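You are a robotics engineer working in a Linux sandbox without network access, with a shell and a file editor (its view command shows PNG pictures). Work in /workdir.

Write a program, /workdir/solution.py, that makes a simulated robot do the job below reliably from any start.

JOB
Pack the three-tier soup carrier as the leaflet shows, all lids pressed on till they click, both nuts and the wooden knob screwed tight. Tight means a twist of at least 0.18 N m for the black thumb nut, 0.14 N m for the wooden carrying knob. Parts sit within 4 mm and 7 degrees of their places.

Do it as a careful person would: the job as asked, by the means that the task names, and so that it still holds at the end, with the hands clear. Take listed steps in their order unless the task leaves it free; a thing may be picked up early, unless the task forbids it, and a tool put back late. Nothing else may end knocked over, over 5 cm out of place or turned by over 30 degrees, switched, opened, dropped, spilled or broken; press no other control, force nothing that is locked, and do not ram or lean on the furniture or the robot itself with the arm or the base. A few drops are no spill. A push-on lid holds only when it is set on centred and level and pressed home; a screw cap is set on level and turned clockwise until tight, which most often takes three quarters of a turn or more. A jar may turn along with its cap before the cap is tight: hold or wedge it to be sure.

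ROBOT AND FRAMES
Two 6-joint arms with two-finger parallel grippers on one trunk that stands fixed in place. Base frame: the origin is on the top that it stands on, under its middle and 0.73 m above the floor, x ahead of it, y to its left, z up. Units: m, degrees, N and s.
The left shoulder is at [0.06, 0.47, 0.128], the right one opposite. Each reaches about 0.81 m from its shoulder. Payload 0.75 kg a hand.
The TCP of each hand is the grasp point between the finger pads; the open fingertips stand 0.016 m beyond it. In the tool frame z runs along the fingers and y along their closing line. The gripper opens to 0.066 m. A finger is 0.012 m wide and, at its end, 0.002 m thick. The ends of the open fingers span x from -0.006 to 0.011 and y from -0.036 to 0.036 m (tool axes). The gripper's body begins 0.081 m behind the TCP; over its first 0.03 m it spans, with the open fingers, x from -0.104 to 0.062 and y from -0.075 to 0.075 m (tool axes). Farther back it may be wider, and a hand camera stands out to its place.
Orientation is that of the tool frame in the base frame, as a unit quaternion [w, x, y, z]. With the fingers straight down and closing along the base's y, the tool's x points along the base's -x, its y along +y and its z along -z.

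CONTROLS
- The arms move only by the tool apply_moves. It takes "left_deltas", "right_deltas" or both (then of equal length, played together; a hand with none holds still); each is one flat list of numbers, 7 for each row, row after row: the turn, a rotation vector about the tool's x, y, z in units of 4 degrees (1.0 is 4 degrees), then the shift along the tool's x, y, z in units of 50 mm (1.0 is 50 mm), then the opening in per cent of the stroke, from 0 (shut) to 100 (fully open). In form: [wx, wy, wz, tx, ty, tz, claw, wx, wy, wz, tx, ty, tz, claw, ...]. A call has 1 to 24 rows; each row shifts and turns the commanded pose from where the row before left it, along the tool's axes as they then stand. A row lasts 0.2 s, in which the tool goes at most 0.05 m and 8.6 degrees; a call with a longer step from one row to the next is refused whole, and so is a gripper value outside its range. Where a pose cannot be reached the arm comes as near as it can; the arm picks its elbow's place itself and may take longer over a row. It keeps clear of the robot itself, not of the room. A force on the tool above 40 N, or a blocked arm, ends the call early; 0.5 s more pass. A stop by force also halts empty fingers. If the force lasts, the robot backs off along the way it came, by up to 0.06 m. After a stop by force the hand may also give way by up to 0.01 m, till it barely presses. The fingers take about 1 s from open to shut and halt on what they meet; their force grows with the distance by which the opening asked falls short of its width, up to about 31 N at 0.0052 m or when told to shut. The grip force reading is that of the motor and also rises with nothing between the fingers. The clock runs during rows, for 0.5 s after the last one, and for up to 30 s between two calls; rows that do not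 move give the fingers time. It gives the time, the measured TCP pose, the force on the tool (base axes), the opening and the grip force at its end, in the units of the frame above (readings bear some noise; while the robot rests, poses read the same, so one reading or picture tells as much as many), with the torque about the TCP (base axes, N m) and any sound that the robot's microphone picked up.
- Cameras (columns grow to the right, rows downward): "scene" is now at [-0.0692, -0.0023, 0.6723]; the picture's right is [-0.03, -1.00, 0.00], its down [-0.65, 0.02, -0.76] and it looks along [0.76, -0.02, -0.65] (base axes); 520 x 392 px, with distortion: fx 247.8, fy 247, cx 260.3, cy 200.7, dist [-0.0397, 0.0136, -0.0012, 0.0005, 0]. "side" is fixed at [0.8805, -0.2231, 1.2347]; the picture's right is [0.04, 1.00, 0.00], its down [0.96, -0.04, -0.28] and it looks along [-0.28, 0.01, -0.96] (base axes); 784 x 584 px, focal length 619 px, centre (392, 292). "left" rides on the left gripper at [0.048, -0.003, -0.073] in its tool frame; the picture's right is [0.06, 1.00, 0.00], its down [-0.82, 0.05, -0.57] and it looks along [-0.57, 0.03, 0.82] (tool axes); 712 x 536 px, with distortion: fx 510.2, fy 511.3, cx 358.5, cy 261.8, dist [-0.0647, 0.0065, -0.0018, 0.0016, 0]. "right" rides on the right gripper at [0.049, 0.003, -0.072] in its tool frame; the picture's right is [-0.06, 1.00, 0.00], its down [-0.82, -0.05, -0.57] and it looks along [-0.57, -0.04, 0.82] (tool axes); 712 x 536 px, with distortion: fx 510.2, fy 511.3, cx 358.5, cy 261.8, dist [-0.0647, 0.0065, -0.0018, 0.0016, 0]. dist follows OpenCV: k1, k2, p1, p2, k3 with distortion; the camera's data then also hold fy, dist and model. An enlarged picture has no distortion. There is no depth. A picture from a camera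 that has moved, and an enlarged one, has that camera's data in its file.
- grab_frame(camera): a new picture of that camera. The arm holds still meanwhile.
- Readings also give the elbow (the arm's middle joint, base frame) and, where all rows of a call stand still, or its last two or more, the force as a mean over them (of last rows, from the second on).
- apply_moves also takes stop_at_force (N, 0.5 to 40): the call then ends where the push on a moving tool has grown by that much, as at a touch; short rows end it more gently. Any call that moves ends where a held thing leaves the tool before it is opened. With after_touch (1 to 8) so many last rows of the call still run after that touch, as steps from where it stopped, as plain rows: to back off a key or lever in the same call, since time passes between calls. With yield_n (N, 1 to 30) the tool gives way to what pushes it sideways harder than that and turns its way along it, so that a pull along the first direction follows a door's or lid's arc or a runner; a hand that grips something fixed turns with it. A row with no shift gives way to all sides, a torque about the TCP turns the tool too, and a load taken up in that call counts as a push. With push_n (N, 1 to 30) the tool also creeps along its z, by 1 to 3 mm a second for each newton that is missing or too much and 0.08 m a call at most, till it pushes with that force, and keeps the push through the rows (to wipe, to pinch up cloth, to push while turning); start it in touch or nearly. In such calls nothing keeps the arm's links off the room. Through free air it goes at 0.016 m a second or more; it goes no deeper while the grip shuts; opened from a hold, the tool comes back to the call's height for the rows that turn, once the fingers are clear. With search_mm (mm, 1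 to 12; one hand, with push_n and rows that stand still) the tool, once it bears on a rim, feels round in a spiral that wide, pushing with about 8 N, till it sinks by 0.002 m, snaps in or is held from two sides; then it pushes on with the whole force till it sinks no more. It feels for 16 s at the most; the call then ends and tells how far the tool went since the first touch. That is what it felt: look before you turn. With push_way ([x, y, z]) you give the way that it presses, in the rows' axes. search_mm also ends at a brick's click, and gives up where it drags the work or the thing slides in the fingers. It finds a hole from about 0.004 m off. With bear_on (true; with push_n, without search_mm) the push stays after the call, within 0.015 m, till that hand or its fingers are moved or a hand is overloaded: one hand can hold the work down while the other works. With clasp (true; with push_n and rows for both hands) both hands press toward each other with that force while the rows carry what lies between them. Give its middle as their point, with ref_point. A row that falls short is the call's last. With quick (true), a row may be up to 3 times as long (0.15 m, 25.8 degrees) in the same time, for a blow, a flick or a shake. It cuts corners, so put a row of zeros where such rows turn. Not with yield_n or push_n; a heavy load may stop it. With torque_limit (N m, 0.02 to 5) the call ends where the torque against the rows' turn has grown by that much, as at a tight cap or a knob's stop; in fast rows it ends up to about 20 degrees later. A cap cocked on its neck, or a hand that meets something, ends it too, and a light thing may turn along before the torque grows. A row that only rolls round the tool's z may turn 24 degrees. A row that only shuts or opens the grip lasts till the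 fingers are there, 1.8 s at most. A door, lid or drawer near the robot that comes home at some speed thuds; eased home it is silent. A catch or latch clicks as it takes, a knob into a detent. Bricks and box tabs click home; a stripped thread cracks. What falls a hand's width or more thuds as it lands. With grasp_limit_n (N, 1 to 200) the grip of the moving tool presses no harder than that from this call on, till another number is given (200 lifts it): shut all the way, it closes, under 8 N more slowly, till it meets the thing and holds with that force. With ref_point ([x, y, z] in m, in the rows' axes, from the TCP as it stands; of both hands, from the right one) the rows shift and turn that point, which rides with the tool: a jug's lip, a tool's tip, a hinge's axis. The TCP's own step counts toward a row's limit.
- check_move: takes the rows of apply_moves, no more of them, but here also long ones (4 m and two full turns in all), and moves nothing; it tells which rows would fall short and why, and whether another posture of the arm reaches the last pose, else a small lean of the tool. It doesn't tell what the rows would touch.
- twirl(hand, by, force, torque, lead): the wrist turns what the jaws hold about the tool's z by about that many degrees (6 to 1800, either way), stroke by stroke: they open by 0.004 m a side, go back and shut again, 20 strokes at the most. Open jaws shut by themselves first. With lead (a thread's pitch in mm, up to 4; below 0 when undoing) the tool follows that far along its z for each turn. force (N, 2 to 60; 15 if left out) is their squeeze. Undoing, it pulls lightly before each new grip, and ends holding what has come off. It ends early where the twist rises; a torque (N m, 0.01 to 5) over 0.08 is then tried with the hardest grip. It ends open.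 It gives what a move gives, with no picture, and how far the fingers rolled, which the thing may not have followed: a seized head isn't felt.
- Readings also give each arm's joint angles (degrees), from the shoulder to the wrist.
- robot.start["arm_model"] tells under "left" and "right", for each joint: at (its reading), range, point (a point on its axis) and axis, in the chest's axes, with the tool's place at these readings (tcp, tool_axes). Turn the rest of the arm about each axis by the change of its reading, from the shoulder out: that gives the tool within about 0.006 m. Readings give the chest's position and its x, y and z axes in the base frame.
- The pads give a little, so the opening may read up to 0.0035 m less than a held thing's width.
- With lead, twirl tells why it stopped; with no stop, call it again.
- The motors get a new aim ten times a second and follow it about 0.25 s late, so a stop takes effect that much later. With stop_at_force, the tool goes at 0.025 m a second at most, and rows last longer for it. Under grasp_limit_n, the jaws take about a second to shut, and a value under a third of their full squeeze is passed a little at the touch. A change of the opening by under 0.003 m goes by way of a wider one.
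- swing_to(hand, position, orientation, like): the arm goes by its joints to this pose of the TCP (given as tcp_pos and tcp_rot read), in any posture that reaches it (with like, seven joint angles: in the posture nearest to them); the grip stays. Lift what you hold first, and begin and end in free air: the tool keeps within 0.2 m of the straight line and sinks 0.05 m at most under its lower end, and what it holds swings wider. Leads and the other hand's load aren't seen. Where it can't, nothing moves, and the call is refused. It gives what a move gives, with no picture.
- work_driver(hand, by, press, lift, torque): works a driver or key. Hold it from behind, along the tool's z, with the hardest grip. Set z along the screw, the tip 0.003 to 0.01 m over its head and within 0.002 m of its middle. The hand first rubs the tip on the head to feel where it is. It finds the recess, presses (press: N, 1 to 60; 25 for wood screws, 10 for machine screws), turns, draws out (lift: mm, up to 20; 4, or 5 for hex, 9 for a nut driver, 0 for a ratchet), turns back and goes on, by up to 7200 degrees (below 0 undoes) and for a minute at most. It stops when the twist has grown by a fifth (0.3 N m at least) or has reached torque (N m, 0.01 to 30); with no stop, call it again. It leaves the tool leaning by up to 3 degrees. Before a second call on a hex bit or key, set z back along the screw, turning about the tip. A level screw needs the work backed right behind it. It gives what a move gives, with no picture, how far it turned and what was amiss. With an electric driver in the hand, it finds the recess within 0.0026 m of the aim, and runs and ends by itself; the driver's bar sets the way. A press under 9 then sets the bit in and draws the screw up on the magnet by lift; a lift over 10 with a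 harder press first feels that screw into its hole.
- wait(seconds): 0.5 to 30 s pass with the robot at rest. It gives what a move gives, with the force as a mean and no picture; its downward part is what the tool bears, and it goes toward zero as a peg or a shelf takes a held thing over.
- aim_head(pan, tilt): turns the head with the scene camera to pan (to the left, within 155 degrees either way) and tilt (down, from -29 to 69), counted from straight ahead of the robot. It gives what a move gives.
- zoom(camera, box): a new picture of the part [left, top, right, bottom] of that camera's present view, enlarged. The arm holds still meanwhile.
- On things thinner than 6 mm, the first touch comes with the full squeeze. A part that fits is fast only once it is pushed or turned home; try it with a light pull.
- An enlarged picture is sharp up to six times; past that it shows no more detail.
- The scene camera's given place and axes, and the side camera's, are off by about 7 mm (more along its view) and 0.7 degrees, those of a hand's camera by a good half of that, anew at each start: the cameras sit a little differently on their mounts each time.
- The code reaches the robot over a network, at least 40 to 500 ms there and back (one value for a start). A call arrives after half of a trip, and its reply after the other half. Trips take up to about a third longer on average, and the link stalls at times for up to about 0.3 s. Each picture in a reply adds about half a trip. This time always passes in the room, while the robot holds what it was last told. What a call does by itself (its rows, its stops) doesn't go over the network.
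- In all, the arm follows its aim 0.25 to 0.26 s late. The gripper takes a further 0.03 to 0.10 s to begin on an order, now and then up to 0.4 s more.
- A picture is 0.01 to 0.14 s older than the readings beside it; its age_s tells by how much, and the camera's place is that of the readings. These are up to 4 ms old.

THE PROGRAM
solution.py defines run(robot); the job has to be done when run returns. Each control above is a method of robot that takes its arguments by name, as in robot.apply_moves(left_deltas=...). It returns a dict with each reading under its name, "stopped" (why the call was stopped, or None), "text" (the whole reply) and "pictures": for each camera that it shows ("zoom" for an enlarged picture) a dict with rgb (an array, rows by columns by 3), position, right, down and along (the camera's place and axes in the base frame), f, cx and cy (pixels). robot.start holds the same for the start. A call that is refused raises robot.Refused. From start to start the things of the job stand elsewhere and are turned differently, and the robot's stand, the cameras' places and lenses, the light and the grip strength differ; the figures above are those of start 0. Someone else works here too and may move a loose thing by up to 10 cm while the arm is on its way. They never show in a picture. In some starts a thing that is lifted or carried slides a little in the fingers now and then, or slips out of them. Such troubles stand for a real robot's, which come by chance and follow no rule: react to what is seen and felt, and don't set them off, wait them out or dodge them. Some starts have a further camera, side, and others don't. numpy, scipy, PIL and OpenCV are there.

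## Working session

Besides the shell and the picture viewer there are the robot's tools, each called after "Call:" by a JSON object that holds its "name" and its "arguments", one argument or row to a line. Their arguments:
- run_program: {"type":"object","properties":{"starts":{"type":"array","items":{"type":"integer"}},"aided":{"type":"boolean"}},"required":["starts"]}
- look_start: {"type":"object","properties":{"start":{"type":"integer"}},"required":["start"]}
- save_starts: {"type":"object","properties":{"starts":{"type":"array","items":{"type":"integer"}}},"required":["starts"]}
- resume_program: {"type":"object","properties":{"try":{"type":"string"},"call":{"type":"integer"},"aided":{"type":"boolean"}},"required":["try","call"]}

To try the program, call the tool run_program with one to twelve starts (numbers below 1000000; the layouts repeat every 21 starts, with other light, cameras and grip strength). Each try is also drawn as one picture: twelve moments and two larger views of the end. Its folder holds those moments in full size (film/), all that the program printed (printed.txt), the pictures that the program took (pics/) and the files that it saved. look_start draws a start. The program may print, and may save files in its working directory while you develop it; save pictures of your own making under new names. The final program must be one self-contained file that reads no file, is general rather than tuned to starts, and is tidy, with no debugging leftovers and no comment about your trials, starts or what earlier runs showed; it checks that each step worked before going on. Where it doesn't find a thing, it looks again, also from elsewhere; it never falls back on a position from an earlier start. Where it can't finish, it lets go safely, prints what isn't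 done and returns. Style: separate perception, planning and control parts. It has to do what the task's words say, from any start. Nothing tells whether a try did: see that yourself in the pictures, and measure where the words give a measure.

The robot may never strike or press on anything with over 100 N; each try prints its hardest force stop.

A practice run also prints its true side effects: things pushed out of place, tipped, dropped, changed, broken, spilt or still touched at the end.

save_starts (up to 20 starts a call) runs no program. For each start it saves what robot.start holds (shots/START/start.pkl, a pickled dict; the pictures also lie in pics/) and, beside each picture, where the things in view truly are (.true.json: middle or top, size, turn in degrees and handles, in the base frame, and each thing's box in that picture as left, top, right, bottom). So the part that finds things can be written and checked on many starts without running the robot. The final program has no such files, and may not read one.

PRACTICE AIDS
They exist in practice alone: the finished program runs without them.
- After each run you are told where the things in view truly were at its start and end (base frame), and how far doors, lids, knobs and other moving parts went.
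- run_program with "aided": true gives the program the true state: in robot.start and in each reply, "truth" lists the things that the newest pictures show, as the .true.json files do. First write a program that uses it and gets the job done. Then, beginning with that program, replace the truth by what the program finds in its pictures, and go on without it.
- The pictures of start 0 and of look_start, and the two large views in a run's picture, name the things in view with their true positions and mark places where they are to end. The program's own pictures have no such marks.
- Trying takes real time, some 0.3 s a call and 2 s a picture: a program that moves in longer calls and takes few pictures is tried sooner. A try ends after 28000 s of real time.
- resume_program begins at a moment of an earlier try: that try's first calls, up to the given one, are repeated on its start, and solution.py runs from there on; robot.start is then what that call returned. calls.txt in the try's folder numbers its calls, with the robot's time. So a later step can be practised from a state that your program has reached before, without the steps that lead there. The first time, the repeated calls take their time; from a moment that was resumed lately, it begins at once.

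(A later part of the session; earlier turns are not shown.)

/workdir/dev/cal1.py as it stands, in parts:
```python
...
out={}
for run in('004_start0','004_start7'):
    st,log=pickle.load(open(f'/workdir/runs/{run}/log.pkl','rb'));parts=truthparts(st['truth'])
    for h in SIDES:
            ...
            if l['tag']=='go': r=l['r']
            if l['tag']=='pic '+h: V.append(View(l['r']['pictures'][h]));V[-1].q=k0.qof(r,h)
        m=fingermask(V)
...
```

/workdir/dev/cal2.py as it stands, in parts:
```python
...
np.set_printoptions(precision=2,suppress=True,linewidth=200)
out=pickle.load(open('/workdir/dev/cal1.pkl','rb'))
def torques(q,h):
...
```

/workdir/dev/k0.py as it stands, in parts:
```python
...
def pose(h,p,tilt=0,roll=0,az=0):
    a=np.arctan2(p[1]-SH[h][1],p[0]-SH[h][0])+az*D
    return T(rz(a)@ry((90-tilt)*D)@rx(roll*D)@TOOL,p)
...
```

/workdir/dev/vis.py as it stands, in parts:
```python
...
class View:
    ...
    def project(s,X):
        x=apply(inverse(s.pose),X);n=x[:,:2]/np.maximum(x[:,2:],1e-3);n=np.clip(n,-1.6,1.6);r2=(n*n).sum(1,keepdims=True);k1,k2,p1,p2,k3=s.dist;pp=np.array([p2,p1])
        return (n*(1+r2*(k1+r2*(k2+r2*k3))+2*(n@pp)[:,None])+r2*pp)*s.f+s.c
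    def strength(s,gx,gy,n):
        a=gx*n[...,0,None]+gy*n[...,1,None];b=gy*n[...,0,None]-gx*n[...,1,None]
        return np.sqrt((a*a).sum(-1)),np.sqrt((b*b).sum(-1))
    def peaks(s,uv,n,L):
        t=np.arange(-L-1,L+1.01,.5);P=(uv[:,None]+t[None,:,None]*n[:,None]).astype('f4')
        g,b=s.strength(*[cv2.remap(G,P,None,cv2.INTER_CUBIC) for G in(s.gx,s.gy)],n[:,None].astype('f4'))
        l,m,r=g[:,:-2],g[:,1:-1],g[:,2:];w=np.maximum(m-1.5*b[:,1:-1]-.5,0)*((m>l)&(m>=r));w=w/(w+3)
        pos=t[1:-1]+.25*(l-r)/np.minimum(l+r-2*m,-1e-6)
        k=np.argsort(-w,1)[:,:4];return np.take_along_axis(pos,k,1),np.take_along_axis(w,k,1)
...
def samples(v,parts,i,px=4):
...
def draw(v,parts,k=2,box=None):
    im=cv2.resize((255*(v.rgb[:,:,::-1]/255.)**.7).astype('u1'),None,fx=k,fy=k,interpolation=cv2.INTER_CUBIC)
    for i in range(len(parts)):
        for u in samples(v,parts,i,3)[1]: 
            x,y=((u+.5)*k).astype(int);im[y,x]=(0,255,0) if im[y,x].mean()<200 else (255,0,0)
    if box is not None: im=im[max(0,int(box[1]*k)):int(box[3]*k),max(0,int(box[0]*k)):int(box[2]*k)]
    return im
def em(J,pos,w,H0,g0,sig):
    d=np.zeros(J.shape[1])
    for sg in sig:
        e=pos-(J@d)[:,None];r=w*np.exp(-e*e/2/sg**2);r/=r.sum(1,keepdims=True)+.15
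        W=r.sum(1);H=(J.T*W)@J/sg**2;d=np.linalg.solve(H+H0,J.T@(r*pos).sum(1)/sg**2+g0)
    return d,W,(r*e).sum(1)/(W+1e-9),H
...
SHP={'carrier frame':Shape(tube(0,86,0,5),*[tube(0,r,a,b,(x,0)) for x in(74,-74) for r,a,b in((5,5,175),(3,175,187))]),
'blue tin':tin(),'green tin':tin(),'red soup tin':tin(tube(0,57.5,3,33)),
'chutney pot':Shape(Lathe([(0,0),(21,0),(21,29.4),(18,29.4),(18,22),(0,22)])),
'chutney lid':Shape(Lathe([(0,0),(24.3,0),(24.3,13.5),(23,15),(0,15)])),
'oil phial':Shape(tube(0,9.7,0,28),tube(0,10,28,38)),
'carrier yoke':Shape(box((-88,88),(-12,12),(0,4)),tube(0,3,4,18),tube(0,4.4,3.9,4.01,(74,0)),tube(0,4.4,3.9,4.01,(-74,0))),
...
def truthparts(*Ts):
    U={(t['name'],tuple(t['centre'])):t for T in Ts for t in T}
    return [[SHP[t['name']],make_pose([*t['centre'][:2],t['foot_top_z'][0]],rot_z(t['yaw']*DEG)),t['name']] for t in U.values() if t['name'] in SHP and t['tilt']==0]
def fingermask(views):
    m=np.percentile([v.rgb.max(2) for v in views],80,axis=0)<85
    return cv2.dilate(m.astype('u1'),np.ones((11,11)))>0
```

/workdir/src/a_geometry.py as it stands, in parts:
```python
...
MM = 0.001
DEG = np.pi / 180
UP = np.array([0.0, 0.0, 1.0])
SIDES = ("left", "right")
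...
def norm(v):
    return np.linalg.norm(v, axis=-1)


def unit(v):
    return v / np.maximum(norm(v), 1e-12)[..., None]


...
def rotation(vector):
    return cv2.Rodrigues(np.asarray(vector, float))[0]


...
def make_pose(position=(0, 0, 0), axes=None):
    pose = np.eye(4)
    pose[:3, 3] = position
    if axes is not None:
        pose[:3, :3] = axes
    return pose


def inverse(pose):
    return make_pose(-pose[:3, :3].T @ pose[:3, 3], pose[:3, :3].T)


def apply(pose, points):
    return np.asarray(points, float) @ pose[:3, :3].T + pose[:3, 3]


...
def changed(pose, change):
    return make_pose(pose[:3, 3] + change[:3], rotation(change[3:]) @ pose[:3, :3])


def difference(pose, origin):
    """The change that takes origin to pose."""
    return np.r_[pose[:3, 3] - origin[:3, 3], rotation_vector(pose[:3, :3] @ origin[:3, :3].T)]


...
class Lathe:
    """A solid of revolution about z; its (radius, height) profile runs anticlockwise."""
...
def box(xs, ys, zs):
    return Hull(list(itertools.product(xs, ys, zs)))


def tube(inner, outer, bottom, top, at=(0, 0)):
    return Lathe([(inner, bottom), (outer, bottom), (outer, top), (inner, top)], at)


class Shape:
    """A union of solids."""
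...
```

View /workdir/v/b.png

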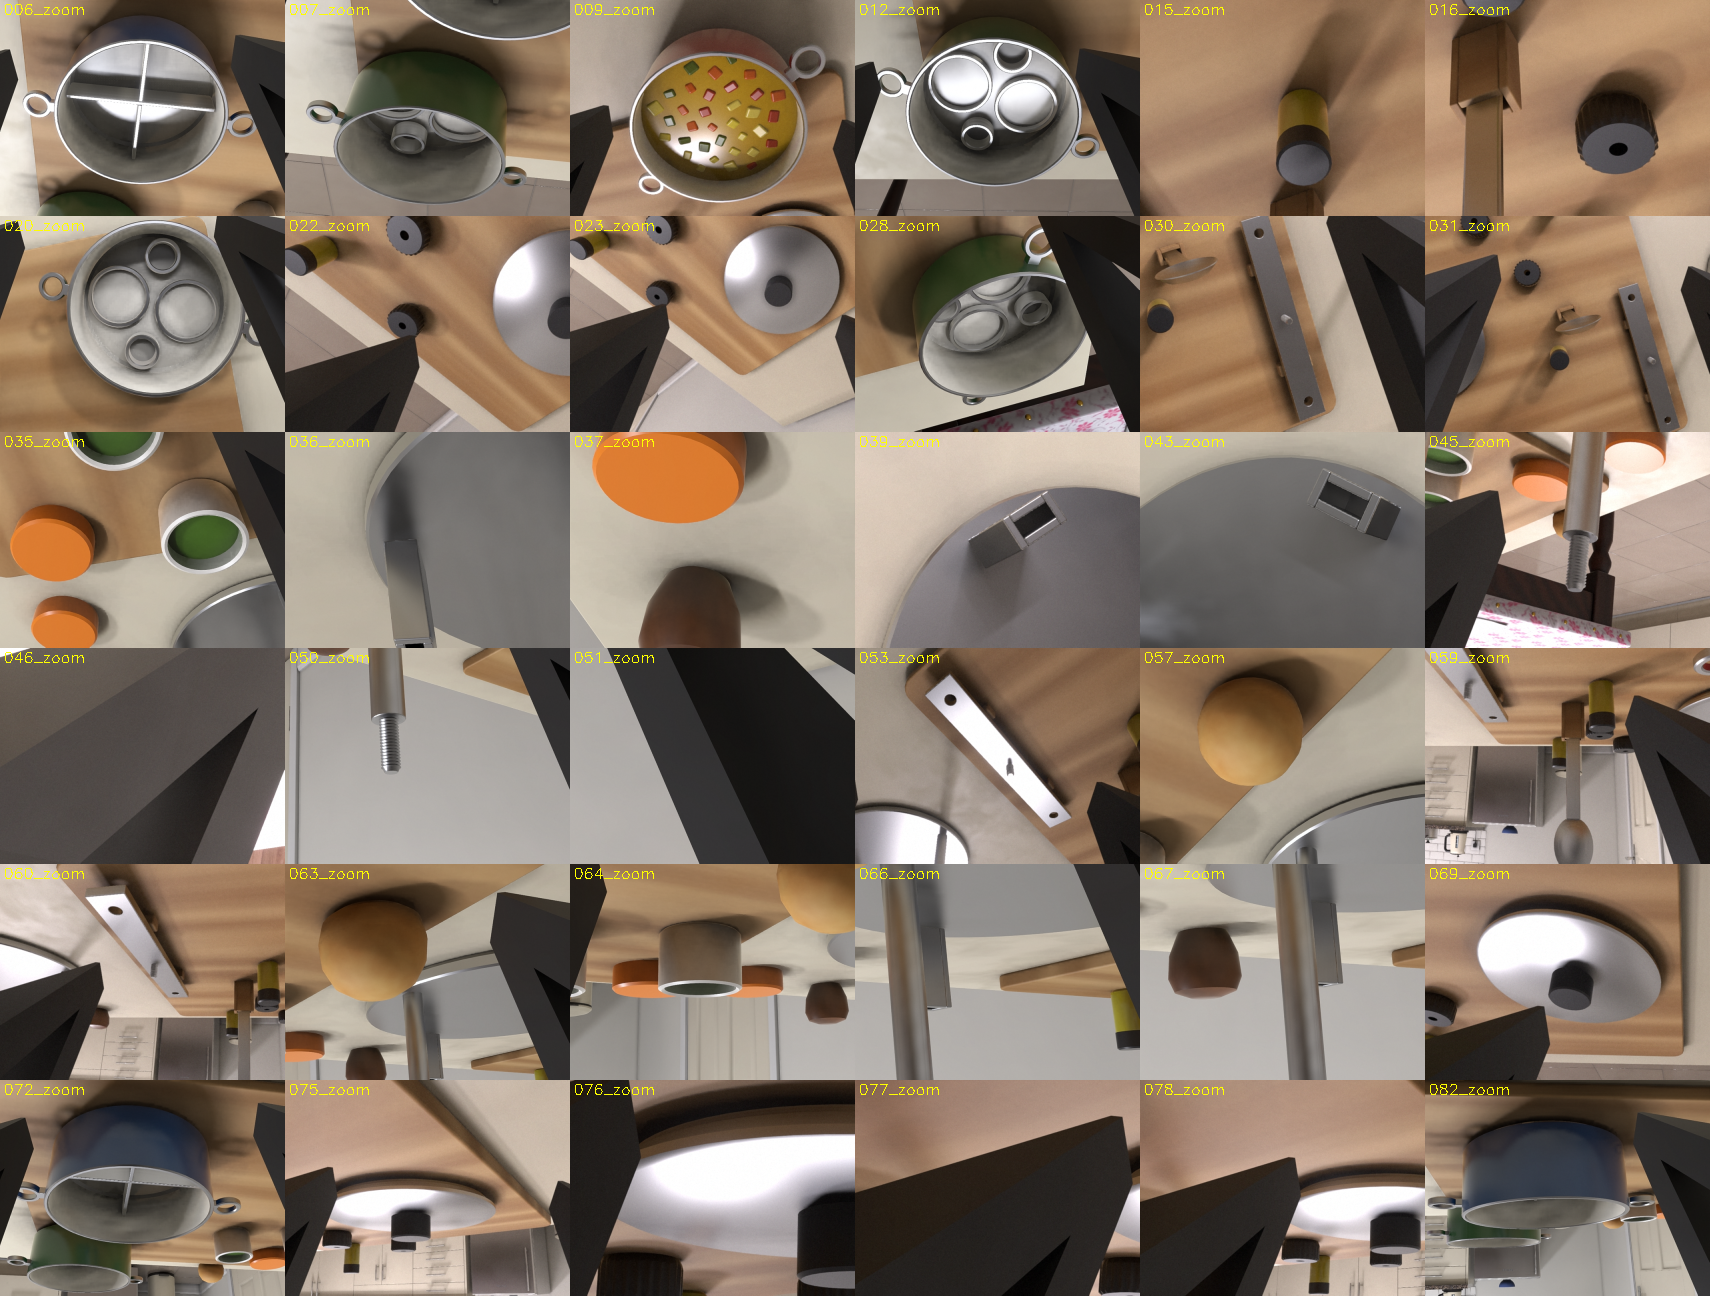

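```bash
cd /workdir; cat > dev/shp.py <<'EOF'
from vis import *
SHP.update({
'nut':Shape(tube(3,14.5,0,16)),
'knob':Shape(Lathe([(0,0),(10,0),(15,11),(16,21),(11,28),(0,28)])),
'slid':Shape(tube(0,57,0,5),tube(0,60,5,7),tube(0,13,7,23)),
})
SHP['carrier frame']=Shape(tube(0,86,0,4),*[tube(0,r,a,b,(x,0)) for x in(74,-74) for r,a,b in((5,4,171),(2.8,171,187))])
EOF
cat > dev/bun.py <<'EOF'
from shp import *
import os
np.set_printoptions(precision=2,suppress=True,linewidth=200)
def torques(q,h):
    M,P,A=k0.fk(q,h,True)
    ms=[(0.8,(P[1]*.3+P[2]*.7),2),(0.85,(P[2]*.4+P[3]*.6),3),(0.95,apply(M,[-.012,0,-.13]),6)]
    t=np.zeros(6)
    for m,c,n in ms: t[:n]+=np.sum(np.cross(c-P[:n],-9.81*m*UP)*A[:n],1)
    return t
def model(x,q,read,h):
    M=k0.fk(q+x[:6]*DEG+x[6:12]*DEG*torques(q,h),h)
    M=make_pose(k0.SH[h]+x[12:15]*MM,rotation(x[15:18]*DEG))@make_pose(-k0.SH[h])@M
    return M@inverse(k0.fk(q,h))@read@make_pose(x[18:21]*MM,rotation(x[21:24]*DEG))
def load(runs):
    G=[]
    for run in runs:
        st,log=pickle.load(open(f'/workdir/runs/{run}/log.pkl','rb'))
        for l in log:
            if 'clock' in l['r']: r=l['r']
            t=l['tag'].split()
            if t[0]=='pic':
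                v=View(l['r']['pictures'][t[1]]);G.append(dict(h=t[1],q=k0.qof(r,t[1]),read=v.read,views=[v]));v.name='full';v.raw=l['r']['pictures'][t[1]]
            if t[0]=='zoom' and t[1]!='side': G[-1]['views'].append(View(l['r']['pictures']['zoom']));G[-1]['views'][-1].name=l['name']
    for h in SIDES:
        m=fingermask([g['views'][0] for g in G if g['h']==h])
        for g in G:
            if g['h']!=h: continue
            f=g['views'][0];f.mask=m
            for v in g['views'][1:]:
                uv=np.stack(np.meshgrid(np.arange(0,712,4),np.arange(0,536,4)),-1).reshape(-1,2)
                u=np.clip(f.project(apply(v.pose,np.c_[(uv-v.c)/v.f,np.ones(len(uv))])),0,f.size-1).astype(int)
                v.mask=np.kron(m[u[:,1],u[:,0]].reshape(134,178),np.ones((4,4),bool))
    return st,G
def setpose(g,P):
    g['pose']=P
    for v in g['views']: v.pose=P@inverse(g['read'])@v.read
from scipy.optimize import least_squares
def kinfit(Dt,h):
    def err(x):
        E=[]
        for q,read,true,H in Dt:
            C=np.linalg.inv(H/10+np.eye(6))+np.diag([.0003**2]*3+[.001**2]*3)
            E.append(np.linalg.cholesky(np.linalg.inv(C)).T@difference(true,model(x,q,read,h)))
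        return np.r_[np.ravel(E),x/np.array([3]*6+[1]*6+[5]*3+[1]*3+[4]*3+[.5]*3)]
    return least_squares(err,np.zeros(24),loss='cauchy',f_scale=2).x
def bundle(G,parts,L,nuis=(.001,.004)):
    NP=len(parts)*6;Hs=np.zeros((NP,NP));gs=np.zeros(NP);keep=[]
    for g in G:
        Js=[];Ps=[];Ws=[];Jp=[]
        for v in g['views']:
            for i,p in enumerate(parts):
                X,uv,n,gr=samples(v,parts,i,5*(v.f[0]/510)**.7)
                if len(X)==0: continue
                k=(v.f[0]/510)**.5;pos,w=v.peaks(uv,n,int(L*k));gr=gr/k;Ps.append(pos/k);Ws.append(w)
                Js.append(-np.c_[gr,np.cross(X-g['pose'][:3,3],gr)]);J=np.zeros((len(X),NP));J[:,6*i:6*i+6]=np.c_[gr,np.cross(X-p[1][:3,3],gr)];Jp.append(J)
        J,pos,w,Jp=map(np.vstack,(Js,Ps,Ws,Jp));H0=np.diag([1/nuis[0]**2]*3+[1/nuis[1]**2]*3)*10
        d,W,e,H=em(J,pos,w,H0,-H0@difference(g['pose'],g['prior']),np.geomspace(L/2,max(.6,L/6),10));setpose(g,changed(g['pose'],d))
        W=W/.5;H=(J.T*W)@J;g['H']=H;B=(J.T*W)@Jp;g['s']=(W.mean()/2,np.sqrt((W*e*e).sum()/W.sum()))
        Hs+=(Jp.T*W)@Jp-B.T@np.linalg.solve(H+H0,B);gs+=Jp.T@(W*e);keep.append(np.linalg.solve(H+H0,B))
    for i,p in enumerate(parts):
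        known=len(p[2])>4;H0=10/np.array([.0003 if known else .01]*2+[.00005,.0003,.0003,.01])**2
        Hs[6*i:6*i+6,6*i:6*i+6]+=np.diag(H0);gs[6*i:6*i+6]-=H0*difference(p[1],p[3])
    d=np.linalg.solve(Hs,gs)
    for i,p in enumerate(parts): p[1]=changed(p[1],d[6*i:6*i+6])
    for g,K in zip(G,keep): setpose(g,changed(g['pose'],-K@d))
def setup():
    st,G=load(['004_start0','006_start0']);parts=truthparts(st_truth)
    for n,p in(('nut',(.606,.236,.009)),('nut',(.668,.273,.009)),('knob',(.68,-.032,0)),('slid',(.557,.36,.009))): parts.append([SHP[n],make_pose(p),n])
    parts=[p for p in parts]
    for p in parts: p.append(p[1].copy())
    if os.path.exists('/workdir/dev/bun.pkl'):
        Ps,Gs=pickle.load(open('/workdir/dev/bun.pkl','rb'))
        for p,P in zip(parts,Ps): p[1]=P
        for g,o in zip(G,Gs): g.update(o);setpose(g,o['pose'])
    return G,parts
st_truth=pickle.load(open('/workdir/runs/004_start0/log.pkl','rb'))[0]['truth']
if __name__=='__main__':
    G,parts=setup()
    if 'pose' not in G[0]:
        out=pickle.load(open('/workdir/dev/cal1.pkl','rb'))
        X={h:kinfit([(q,r,t,H) for q,r,t,s,H in out['004_start0',h]],h) for h in SIDES}
        for g in G: g['prior']=model(X[g['h']],g['q'],g['read'],g['h']);setpose(g,g['prior'])
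    for L in map(int,sys.argv[1:]):
        bundle(G,parts,L)
        X={h:kinfit([(g['q'],g['read'],g['pose'],g['H']) for g in G if g['h']==h],h) for h in SIDES}
        for g in G: g['prior']=model(X[g['h']],g['q'],g['read'],g['h'])
        print(L,np.mean([g['s'] for g in G],0),np.std([difference(g['pose'],g['prior'])/[MM,MM,MM,DEG,DEG,DEG] for g in G],0))
        if L>5:
            for g in G: setpose(g,g['prior'])
    print(X);print([(p[2][-4:],(difference(p[1],p[3])[:3]*1e3).round(1).tolist()) for p in parts])
    pickle.dump(([p[1] for p in parts],[{k:g[k] for k in('h','q','read','pose','prior','H','s')} for g in G]),open('/workdir/dev/bun.pkl','wb'))
EOF
cd dev; time python3 bun.py 14 12 10 8 6 4 3
cat > hough.py <<'EOF'
from bun import *
G,parts=setup()
def hough(name,at,rr,zz,which=0):
    p=[p for p in parts if p[2]==name][which];P=p[1]@make_pose([at[0]*MM,at[1]*MM,0])
    st=max(rr[1]-rr[0],zz[1]-zz[0])/130;R,Z=np.meshgrid(np.arange(*rr,st),np.arange(zz[1],zz[0],-st));acc=np.zeros(R.shape)
    for g in G:
        for v in g['views']:
            c=apply(P,[[0,0,np.mean(zz)*MM]]);sc=v.f[0]/norm(c[0]-v.pose[:3,3])/1000
            if sc<1.7: continue
            for a in np.arange(24)*np.pi/12+.05:
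                e=np.array([np.cos(a),np.sin(a),0]);X0=apply(P,[(e*np.mean(rr)+UP*np.mean(zz))*MM]);u=v.project(X0)[0]
                if np.any(u<8) or np.any(u>v.size-8) or v.mask[int(u[1]),int(u[0])]: continue
                t=unit(v.project(X0+P[:3,:3]@np.cross(UP,e)*1e-4)[0]-u)
                uv=v.project(apply(P,(R.reshape(-1,1)*e+Z.reshape(-1,1)*UP)*MM)).reshape(*R.shape,2).astype('f4');n=np.array([t[1],-t[0]],'f4')
                gs=[v.strength(*[cv2.remap(Gd,uv+k*n,None,cv2.INTER_LINEAR) for Gd in(v.gx,v.gy)],n)[0] for k in(-1,0,1)]
                acc+=np.clip(gs[1]-np.maximum(gs[0],gs[2]),0,None)/(gs[1]+3)*min(sc,8)
    im=cv2.applyColorMap(cv2.resize((acc/acc.max()*255).astype('u1'),None,fx=3,fy=3,interpolation=cv2.INTER_CUBIC),cv2.COLORMAP_INFERNO)
    out=np.zeros((420,420,3),'u1');out[:im.shape[0],25:25+im.shape[1]]=im;gs=2 if st<.2 else 5
    for r in range(-10,200,gs):
        x=int(25+((r-rr[0])/st+.5)*3);y=int(((zz[1]-r)/st+.5)*3)
        if 25<=x<25+im.shape[1]: out[:390:4,x]=(255,255,0);cv2.putText(out,str(r),(x-8,402),0,.38,(255,255,255))
        if 0<=y<im.shape[0]: out[y,25::4]=(255,255,0);cv2.putText(out,str(r),(0,y+4),0,.38,(255,255,255))
    cv2.putText(out,name+str(at),(100,416),0,.45,(0,255,0));return out
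ims=[hough(*a) for a in eval(sys.argv[1])]
while len(ims)%4: ims.append(ims[0]*0)
cv2.imwrite('/workdir/v/a.png',np.vstack([np.hstack(ims[i:i+4]) for i in range(0,len(ims),4)]))
EOF
time python3 hough.py "[('blue tin',(0,0),(52,66),(42,56)),('blue tin',(0,0),(50,64),(-4,10)),('blue tin',(74,0),(2,16),(36,50)),('chutney pot',(0,0),(2,26),(-3,33)),('chutney lid',(0,0),(10,30),(-2,18),1),('nut',(0,0),(0,22),(-2,20)),('knob',(0,0),(2,22),(-3,34)),('slid',(0,0),(50,66),(-3,13)),('slid',(0,0),(4,20),(3,28)),('oil phial',(0,0),(3,16),(-3,42),1),('carrier frame',(0,0),(78,92),(-4,10)),('carrier frame',(-74,0),(0,10),(166,191))]"
```

```text
14 [0.71 1.33] [0.54 0.6  0.49 0.12 0.09 0.15]
12 [0.71 1.16] [0.46 0.44 0.47 0.14 0.07 0.11]
10 [0.7  1.03] [0.42 0.44 0.51 0.15 0.06 0.09]
8 [0.67 0.91] [0.41 0.47 0.55 0.15 0.06 0.09]
6 [0.62 0.79] [0.44 0.49 0.59 0.16 0.07 0.1 ]
4 [0.53 0.64] [0.44 0.51 0.56 0.17 0.08 0.1 ]
3 [0.52 0.59] [0.49 0.61 0.6  0.18 0.08 0.1 ]
{'left': array([ 0.48, -0.9 ,  0.09, -1.82, -3.47,  2.98,  0.  ,  0.  ,  0.07, -0.71, -0.81,  0.33, -9.75,  0.65, -2.4 ,  0.42,  0.62,  0.05, -2.22, -4.63,  2.13, -0.29,  0.09,  0.13]), 'right': array([ 1.05, -0.37,  0.36, -3.23, -0.53,  3.53,  0.  ,  0.02,  0.  ,  0.12,  0.08, -0.07,  0.11,  2.17,  1.59, -0.56, -0.01,  0.11,  0.2 ,  5.72,  0.85,  0.21, -0.  ,  0.14])}
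[('rame', [-0.1, 0.6, 0.1]), (' tin', [0.4, -0.6, 0.0]), (' tin', [1.3, -0.4, 0.0]), (' tin', [-0.8, -0.7, -0.0]), ('roll', [0.1, 0.1, -0.0]), ('roll', [-0.1, -0.1, -0.0]), ('roll', [0.3, -0.0, 0.0]), ('roll', [-0.2, -0.2, 0.0]), (' pot', [0.4, -0.0, -0.0]), ('hial', [-0.4, -0.4, -0.0]), (' pot', [0.1, -0.1, -0.1]), ('hial', [-0.1, -0.3, -0.0]), ('yoke', [0.4, -1.5, 0.1]), (' lid', [-0.4, -0.1, -0.1]), (' lid', [0.2, 0.2, 0.0]), ('nut', [1.7, 0.4, -0.0]), ('nut', [1.3, 5.1, -0.0]), ('knob', [0.9, 0.6, -0.0]), ('slid', [1.4, 5.8, 0.0])]
real	1m11.626s
user	1m28.477s
sys	0m0.921s

real	0m9.143s
user	0m9.093s
sys	0m0.226s
```

View /workdir/v/a.png

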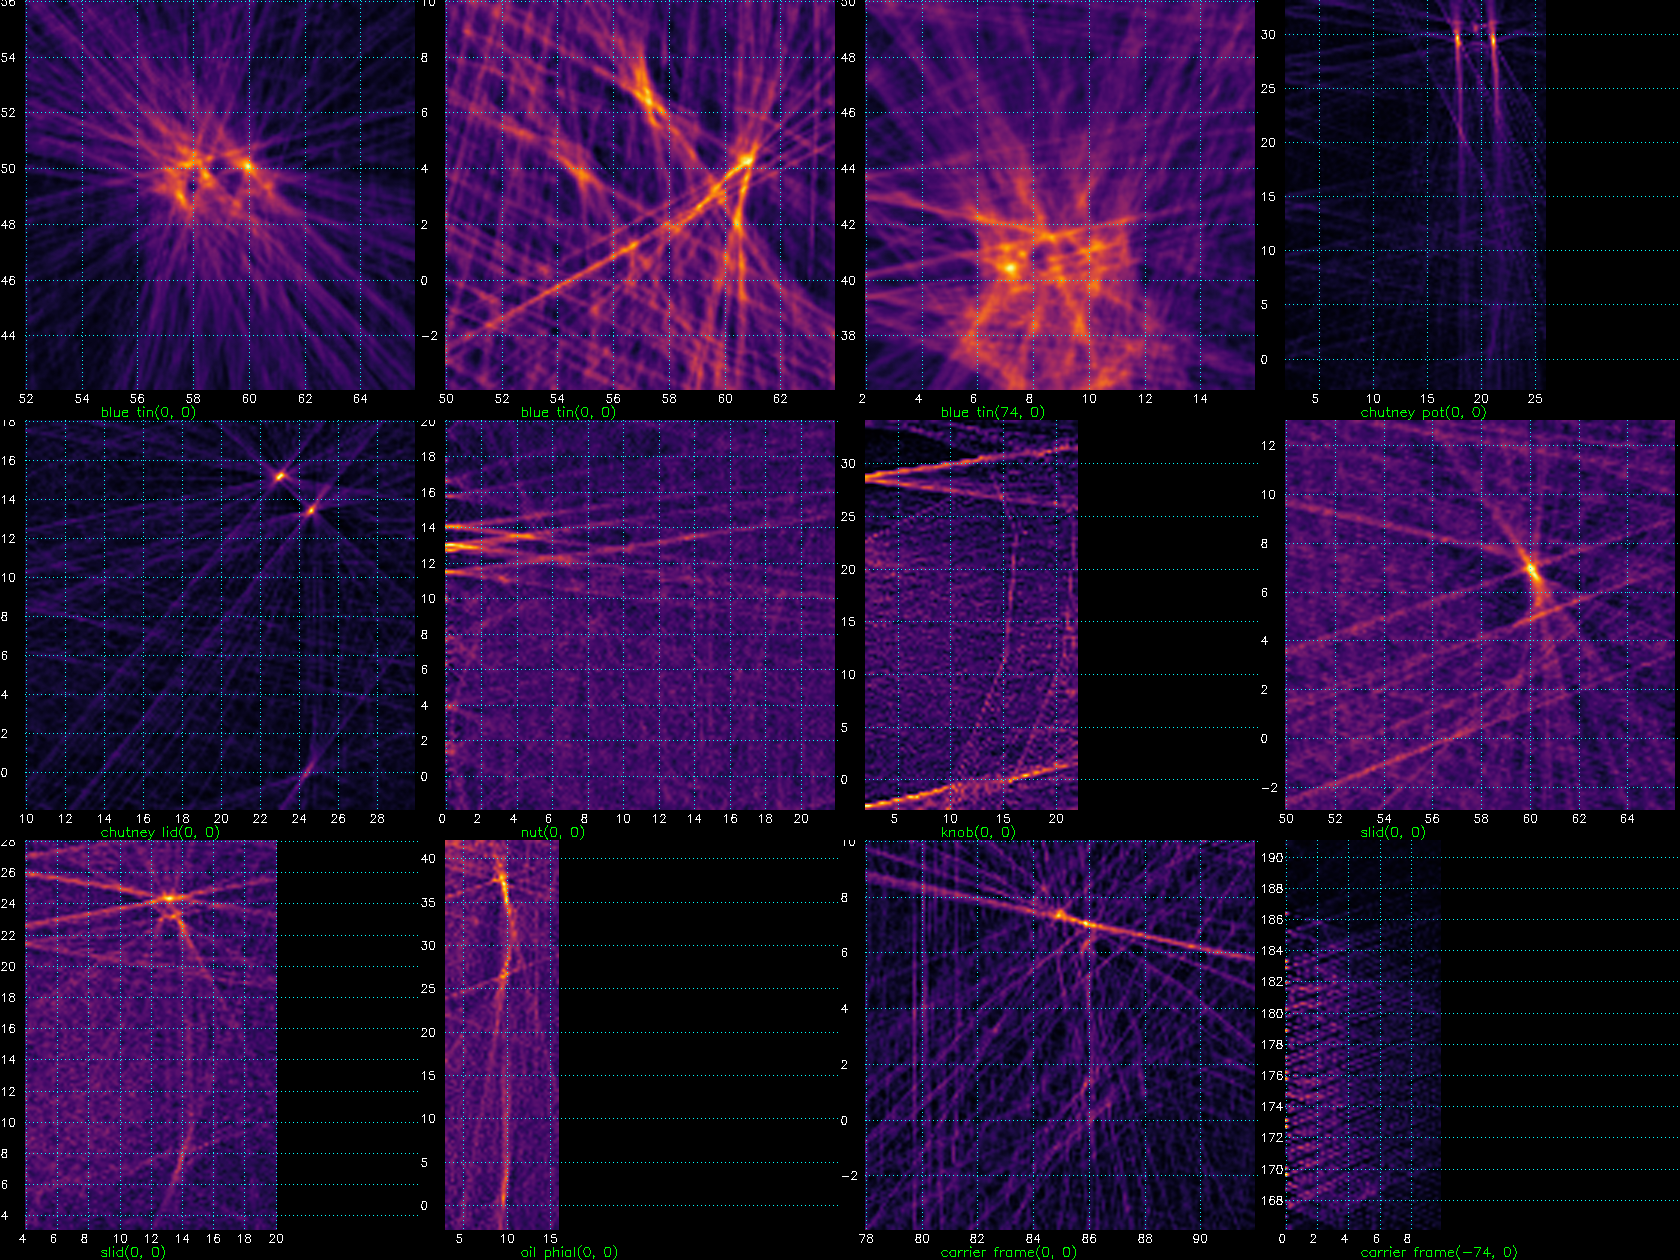

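```bash
cd /workdir/dev; cat > shp.py <<'EOF'
from vis import *
def tin(*inner):
    return Shape(Lathe([(0,0),(56,0),(57,4),(60.3,4),(60.3,49.2),(59.8,50),(57.8,50),(57.8,6),(0,6)]),tube(7,10.3,38,42,(74,0)),tube(7,10.3,38,42,(-74,0)),*inner)
SHP.update({
'nut':Shape(tube(3,14.8,0,13)),
'knob':Shape(Lathe([(0,0),(12,0),(17,11),(18,21),(13,28),(0,28)])),
'slid':Shape(tube(0,57,0,5),tube(0,60.3,5,7),Lathe([(0,7),(14,7),(14,23),(13,24),(0,24)])),
'blue tin':tin(box((-57.8,57.8),(-1,1),(6,26)),box((-1,1),(-57.8,57.8),(6,26))),
'green tin':tin(*[tube(22.5,25,6,12,(x,0)) for x in(27,-27)],*[tube(11,14,6,18,(0,y)) for y in(39,-39)]),'red soup tin':tin(tube(0,57.8,6,30)),
'chutney pot':Shape(Lathe([(0,0),(21.1,0),(21.1,29.4),(17.9,29.4),(17.9,20.5),(0,20.5)])),
'chutney lid':Shape(Lathe([(0,0),(24.6,0),(24.6,13.4),(23.1,15.2),(0,15.2)])),
'oil phial':Shape(tube(0,9.8,0,26.5),Lathe([(0,26.5),(10,26.5),(10,37),(9,38),(0,38)])),
})
SHP['carrier frame']=Shape(Lathe([(0,0),(85,0),(86,1),(86,7),(85,8),(0,8)]),*[tube(0,r,a,b,(x,0)) for x in(74,-74) for r,a,b in((5,8,169),(2.8,169,187))],box((-10,10),(-79,-67),(8,38)))
EOF
python3 bun.py 12 10 8 6 4 4 3 3 | tail -3
cat > ov.py <<'EOF'
from bun import *
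G,parts=setup()
Z=[v for g in G for v in g['views'][1:]]
ims=[draw(Z[i],parts,1)[18:518,76:636] for i in map(int,sys.argv[1:])]
cv2.imwrite('/workdir/v/b.png',np.vstack([np.hstack(ims[i:i+3]) for i in range(0,len(ims),3)]))
EOF
python3 ov.py 0 3 6 5 10 16 19 28 32
```

```text
3 [0.57 0.56] [0.44 0.43 0.43 0.07 0.09 0.06]
{'left': array([  0.49,   0.46,   0.48,  -1.81,  -3.66,   2.94,  -0.  ,  -0.02,  -0.1 ,  -0.16,   0.06,   0.03, -13.03,   3.46,   2.33,  -0.08,  -0.07,   0.05,  -2.19,  -6.12,   5.14,  -0.24,   0.06,   0.17]), 'right': array([ 1.  , -0.17,  0.31, -3.18, -0.53,  3.51, -0.  , -0.  , -0.06, -0.32, -0.21,  0.53, -1.76,  1.41,  1.53, -0.65,  0.27,  0.11, -0.  ,  6.19, -0.33,  0.19,  0.02,  0.15])}
[('rame', [-0.5, -0.1, -0.0]), (' tin', [-0.4, -1.1, -0.1]), (' tin', [0.6, -0.9, -0.0]), (' tin', [-1.2, 0.9, -0.0]), ('roll', [-0.3, 0.3, 0.0]), ('roll', [-0.1, 0.2, 0.0]), ('roll', [0.2, -0.2, 0.0]), ('roll', [-0.7, -0.2, 0.0]), (' pot', [0.1, -0.3, 0.0]), ('hial', [-0.2, -0.2, -0.0]), (' pot', [-0.2, -0.1, -0.1]), ('hial', [-0.5, 0.2, -0.0]), ('yoke', [0.0, -1.0, 0.1]), (' lid', [-0.4, -0.1, -0.0]), (' lid', [0.2, 0.1, 0.0]), ('nut', [1.2, 1.9, 0.0]), ('nut', [1.1, 7.3, 0.0]), ('knob', [2.5, -2.2, -0.0]), ('slid', [0.8, 8.5, 0.0])]
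```

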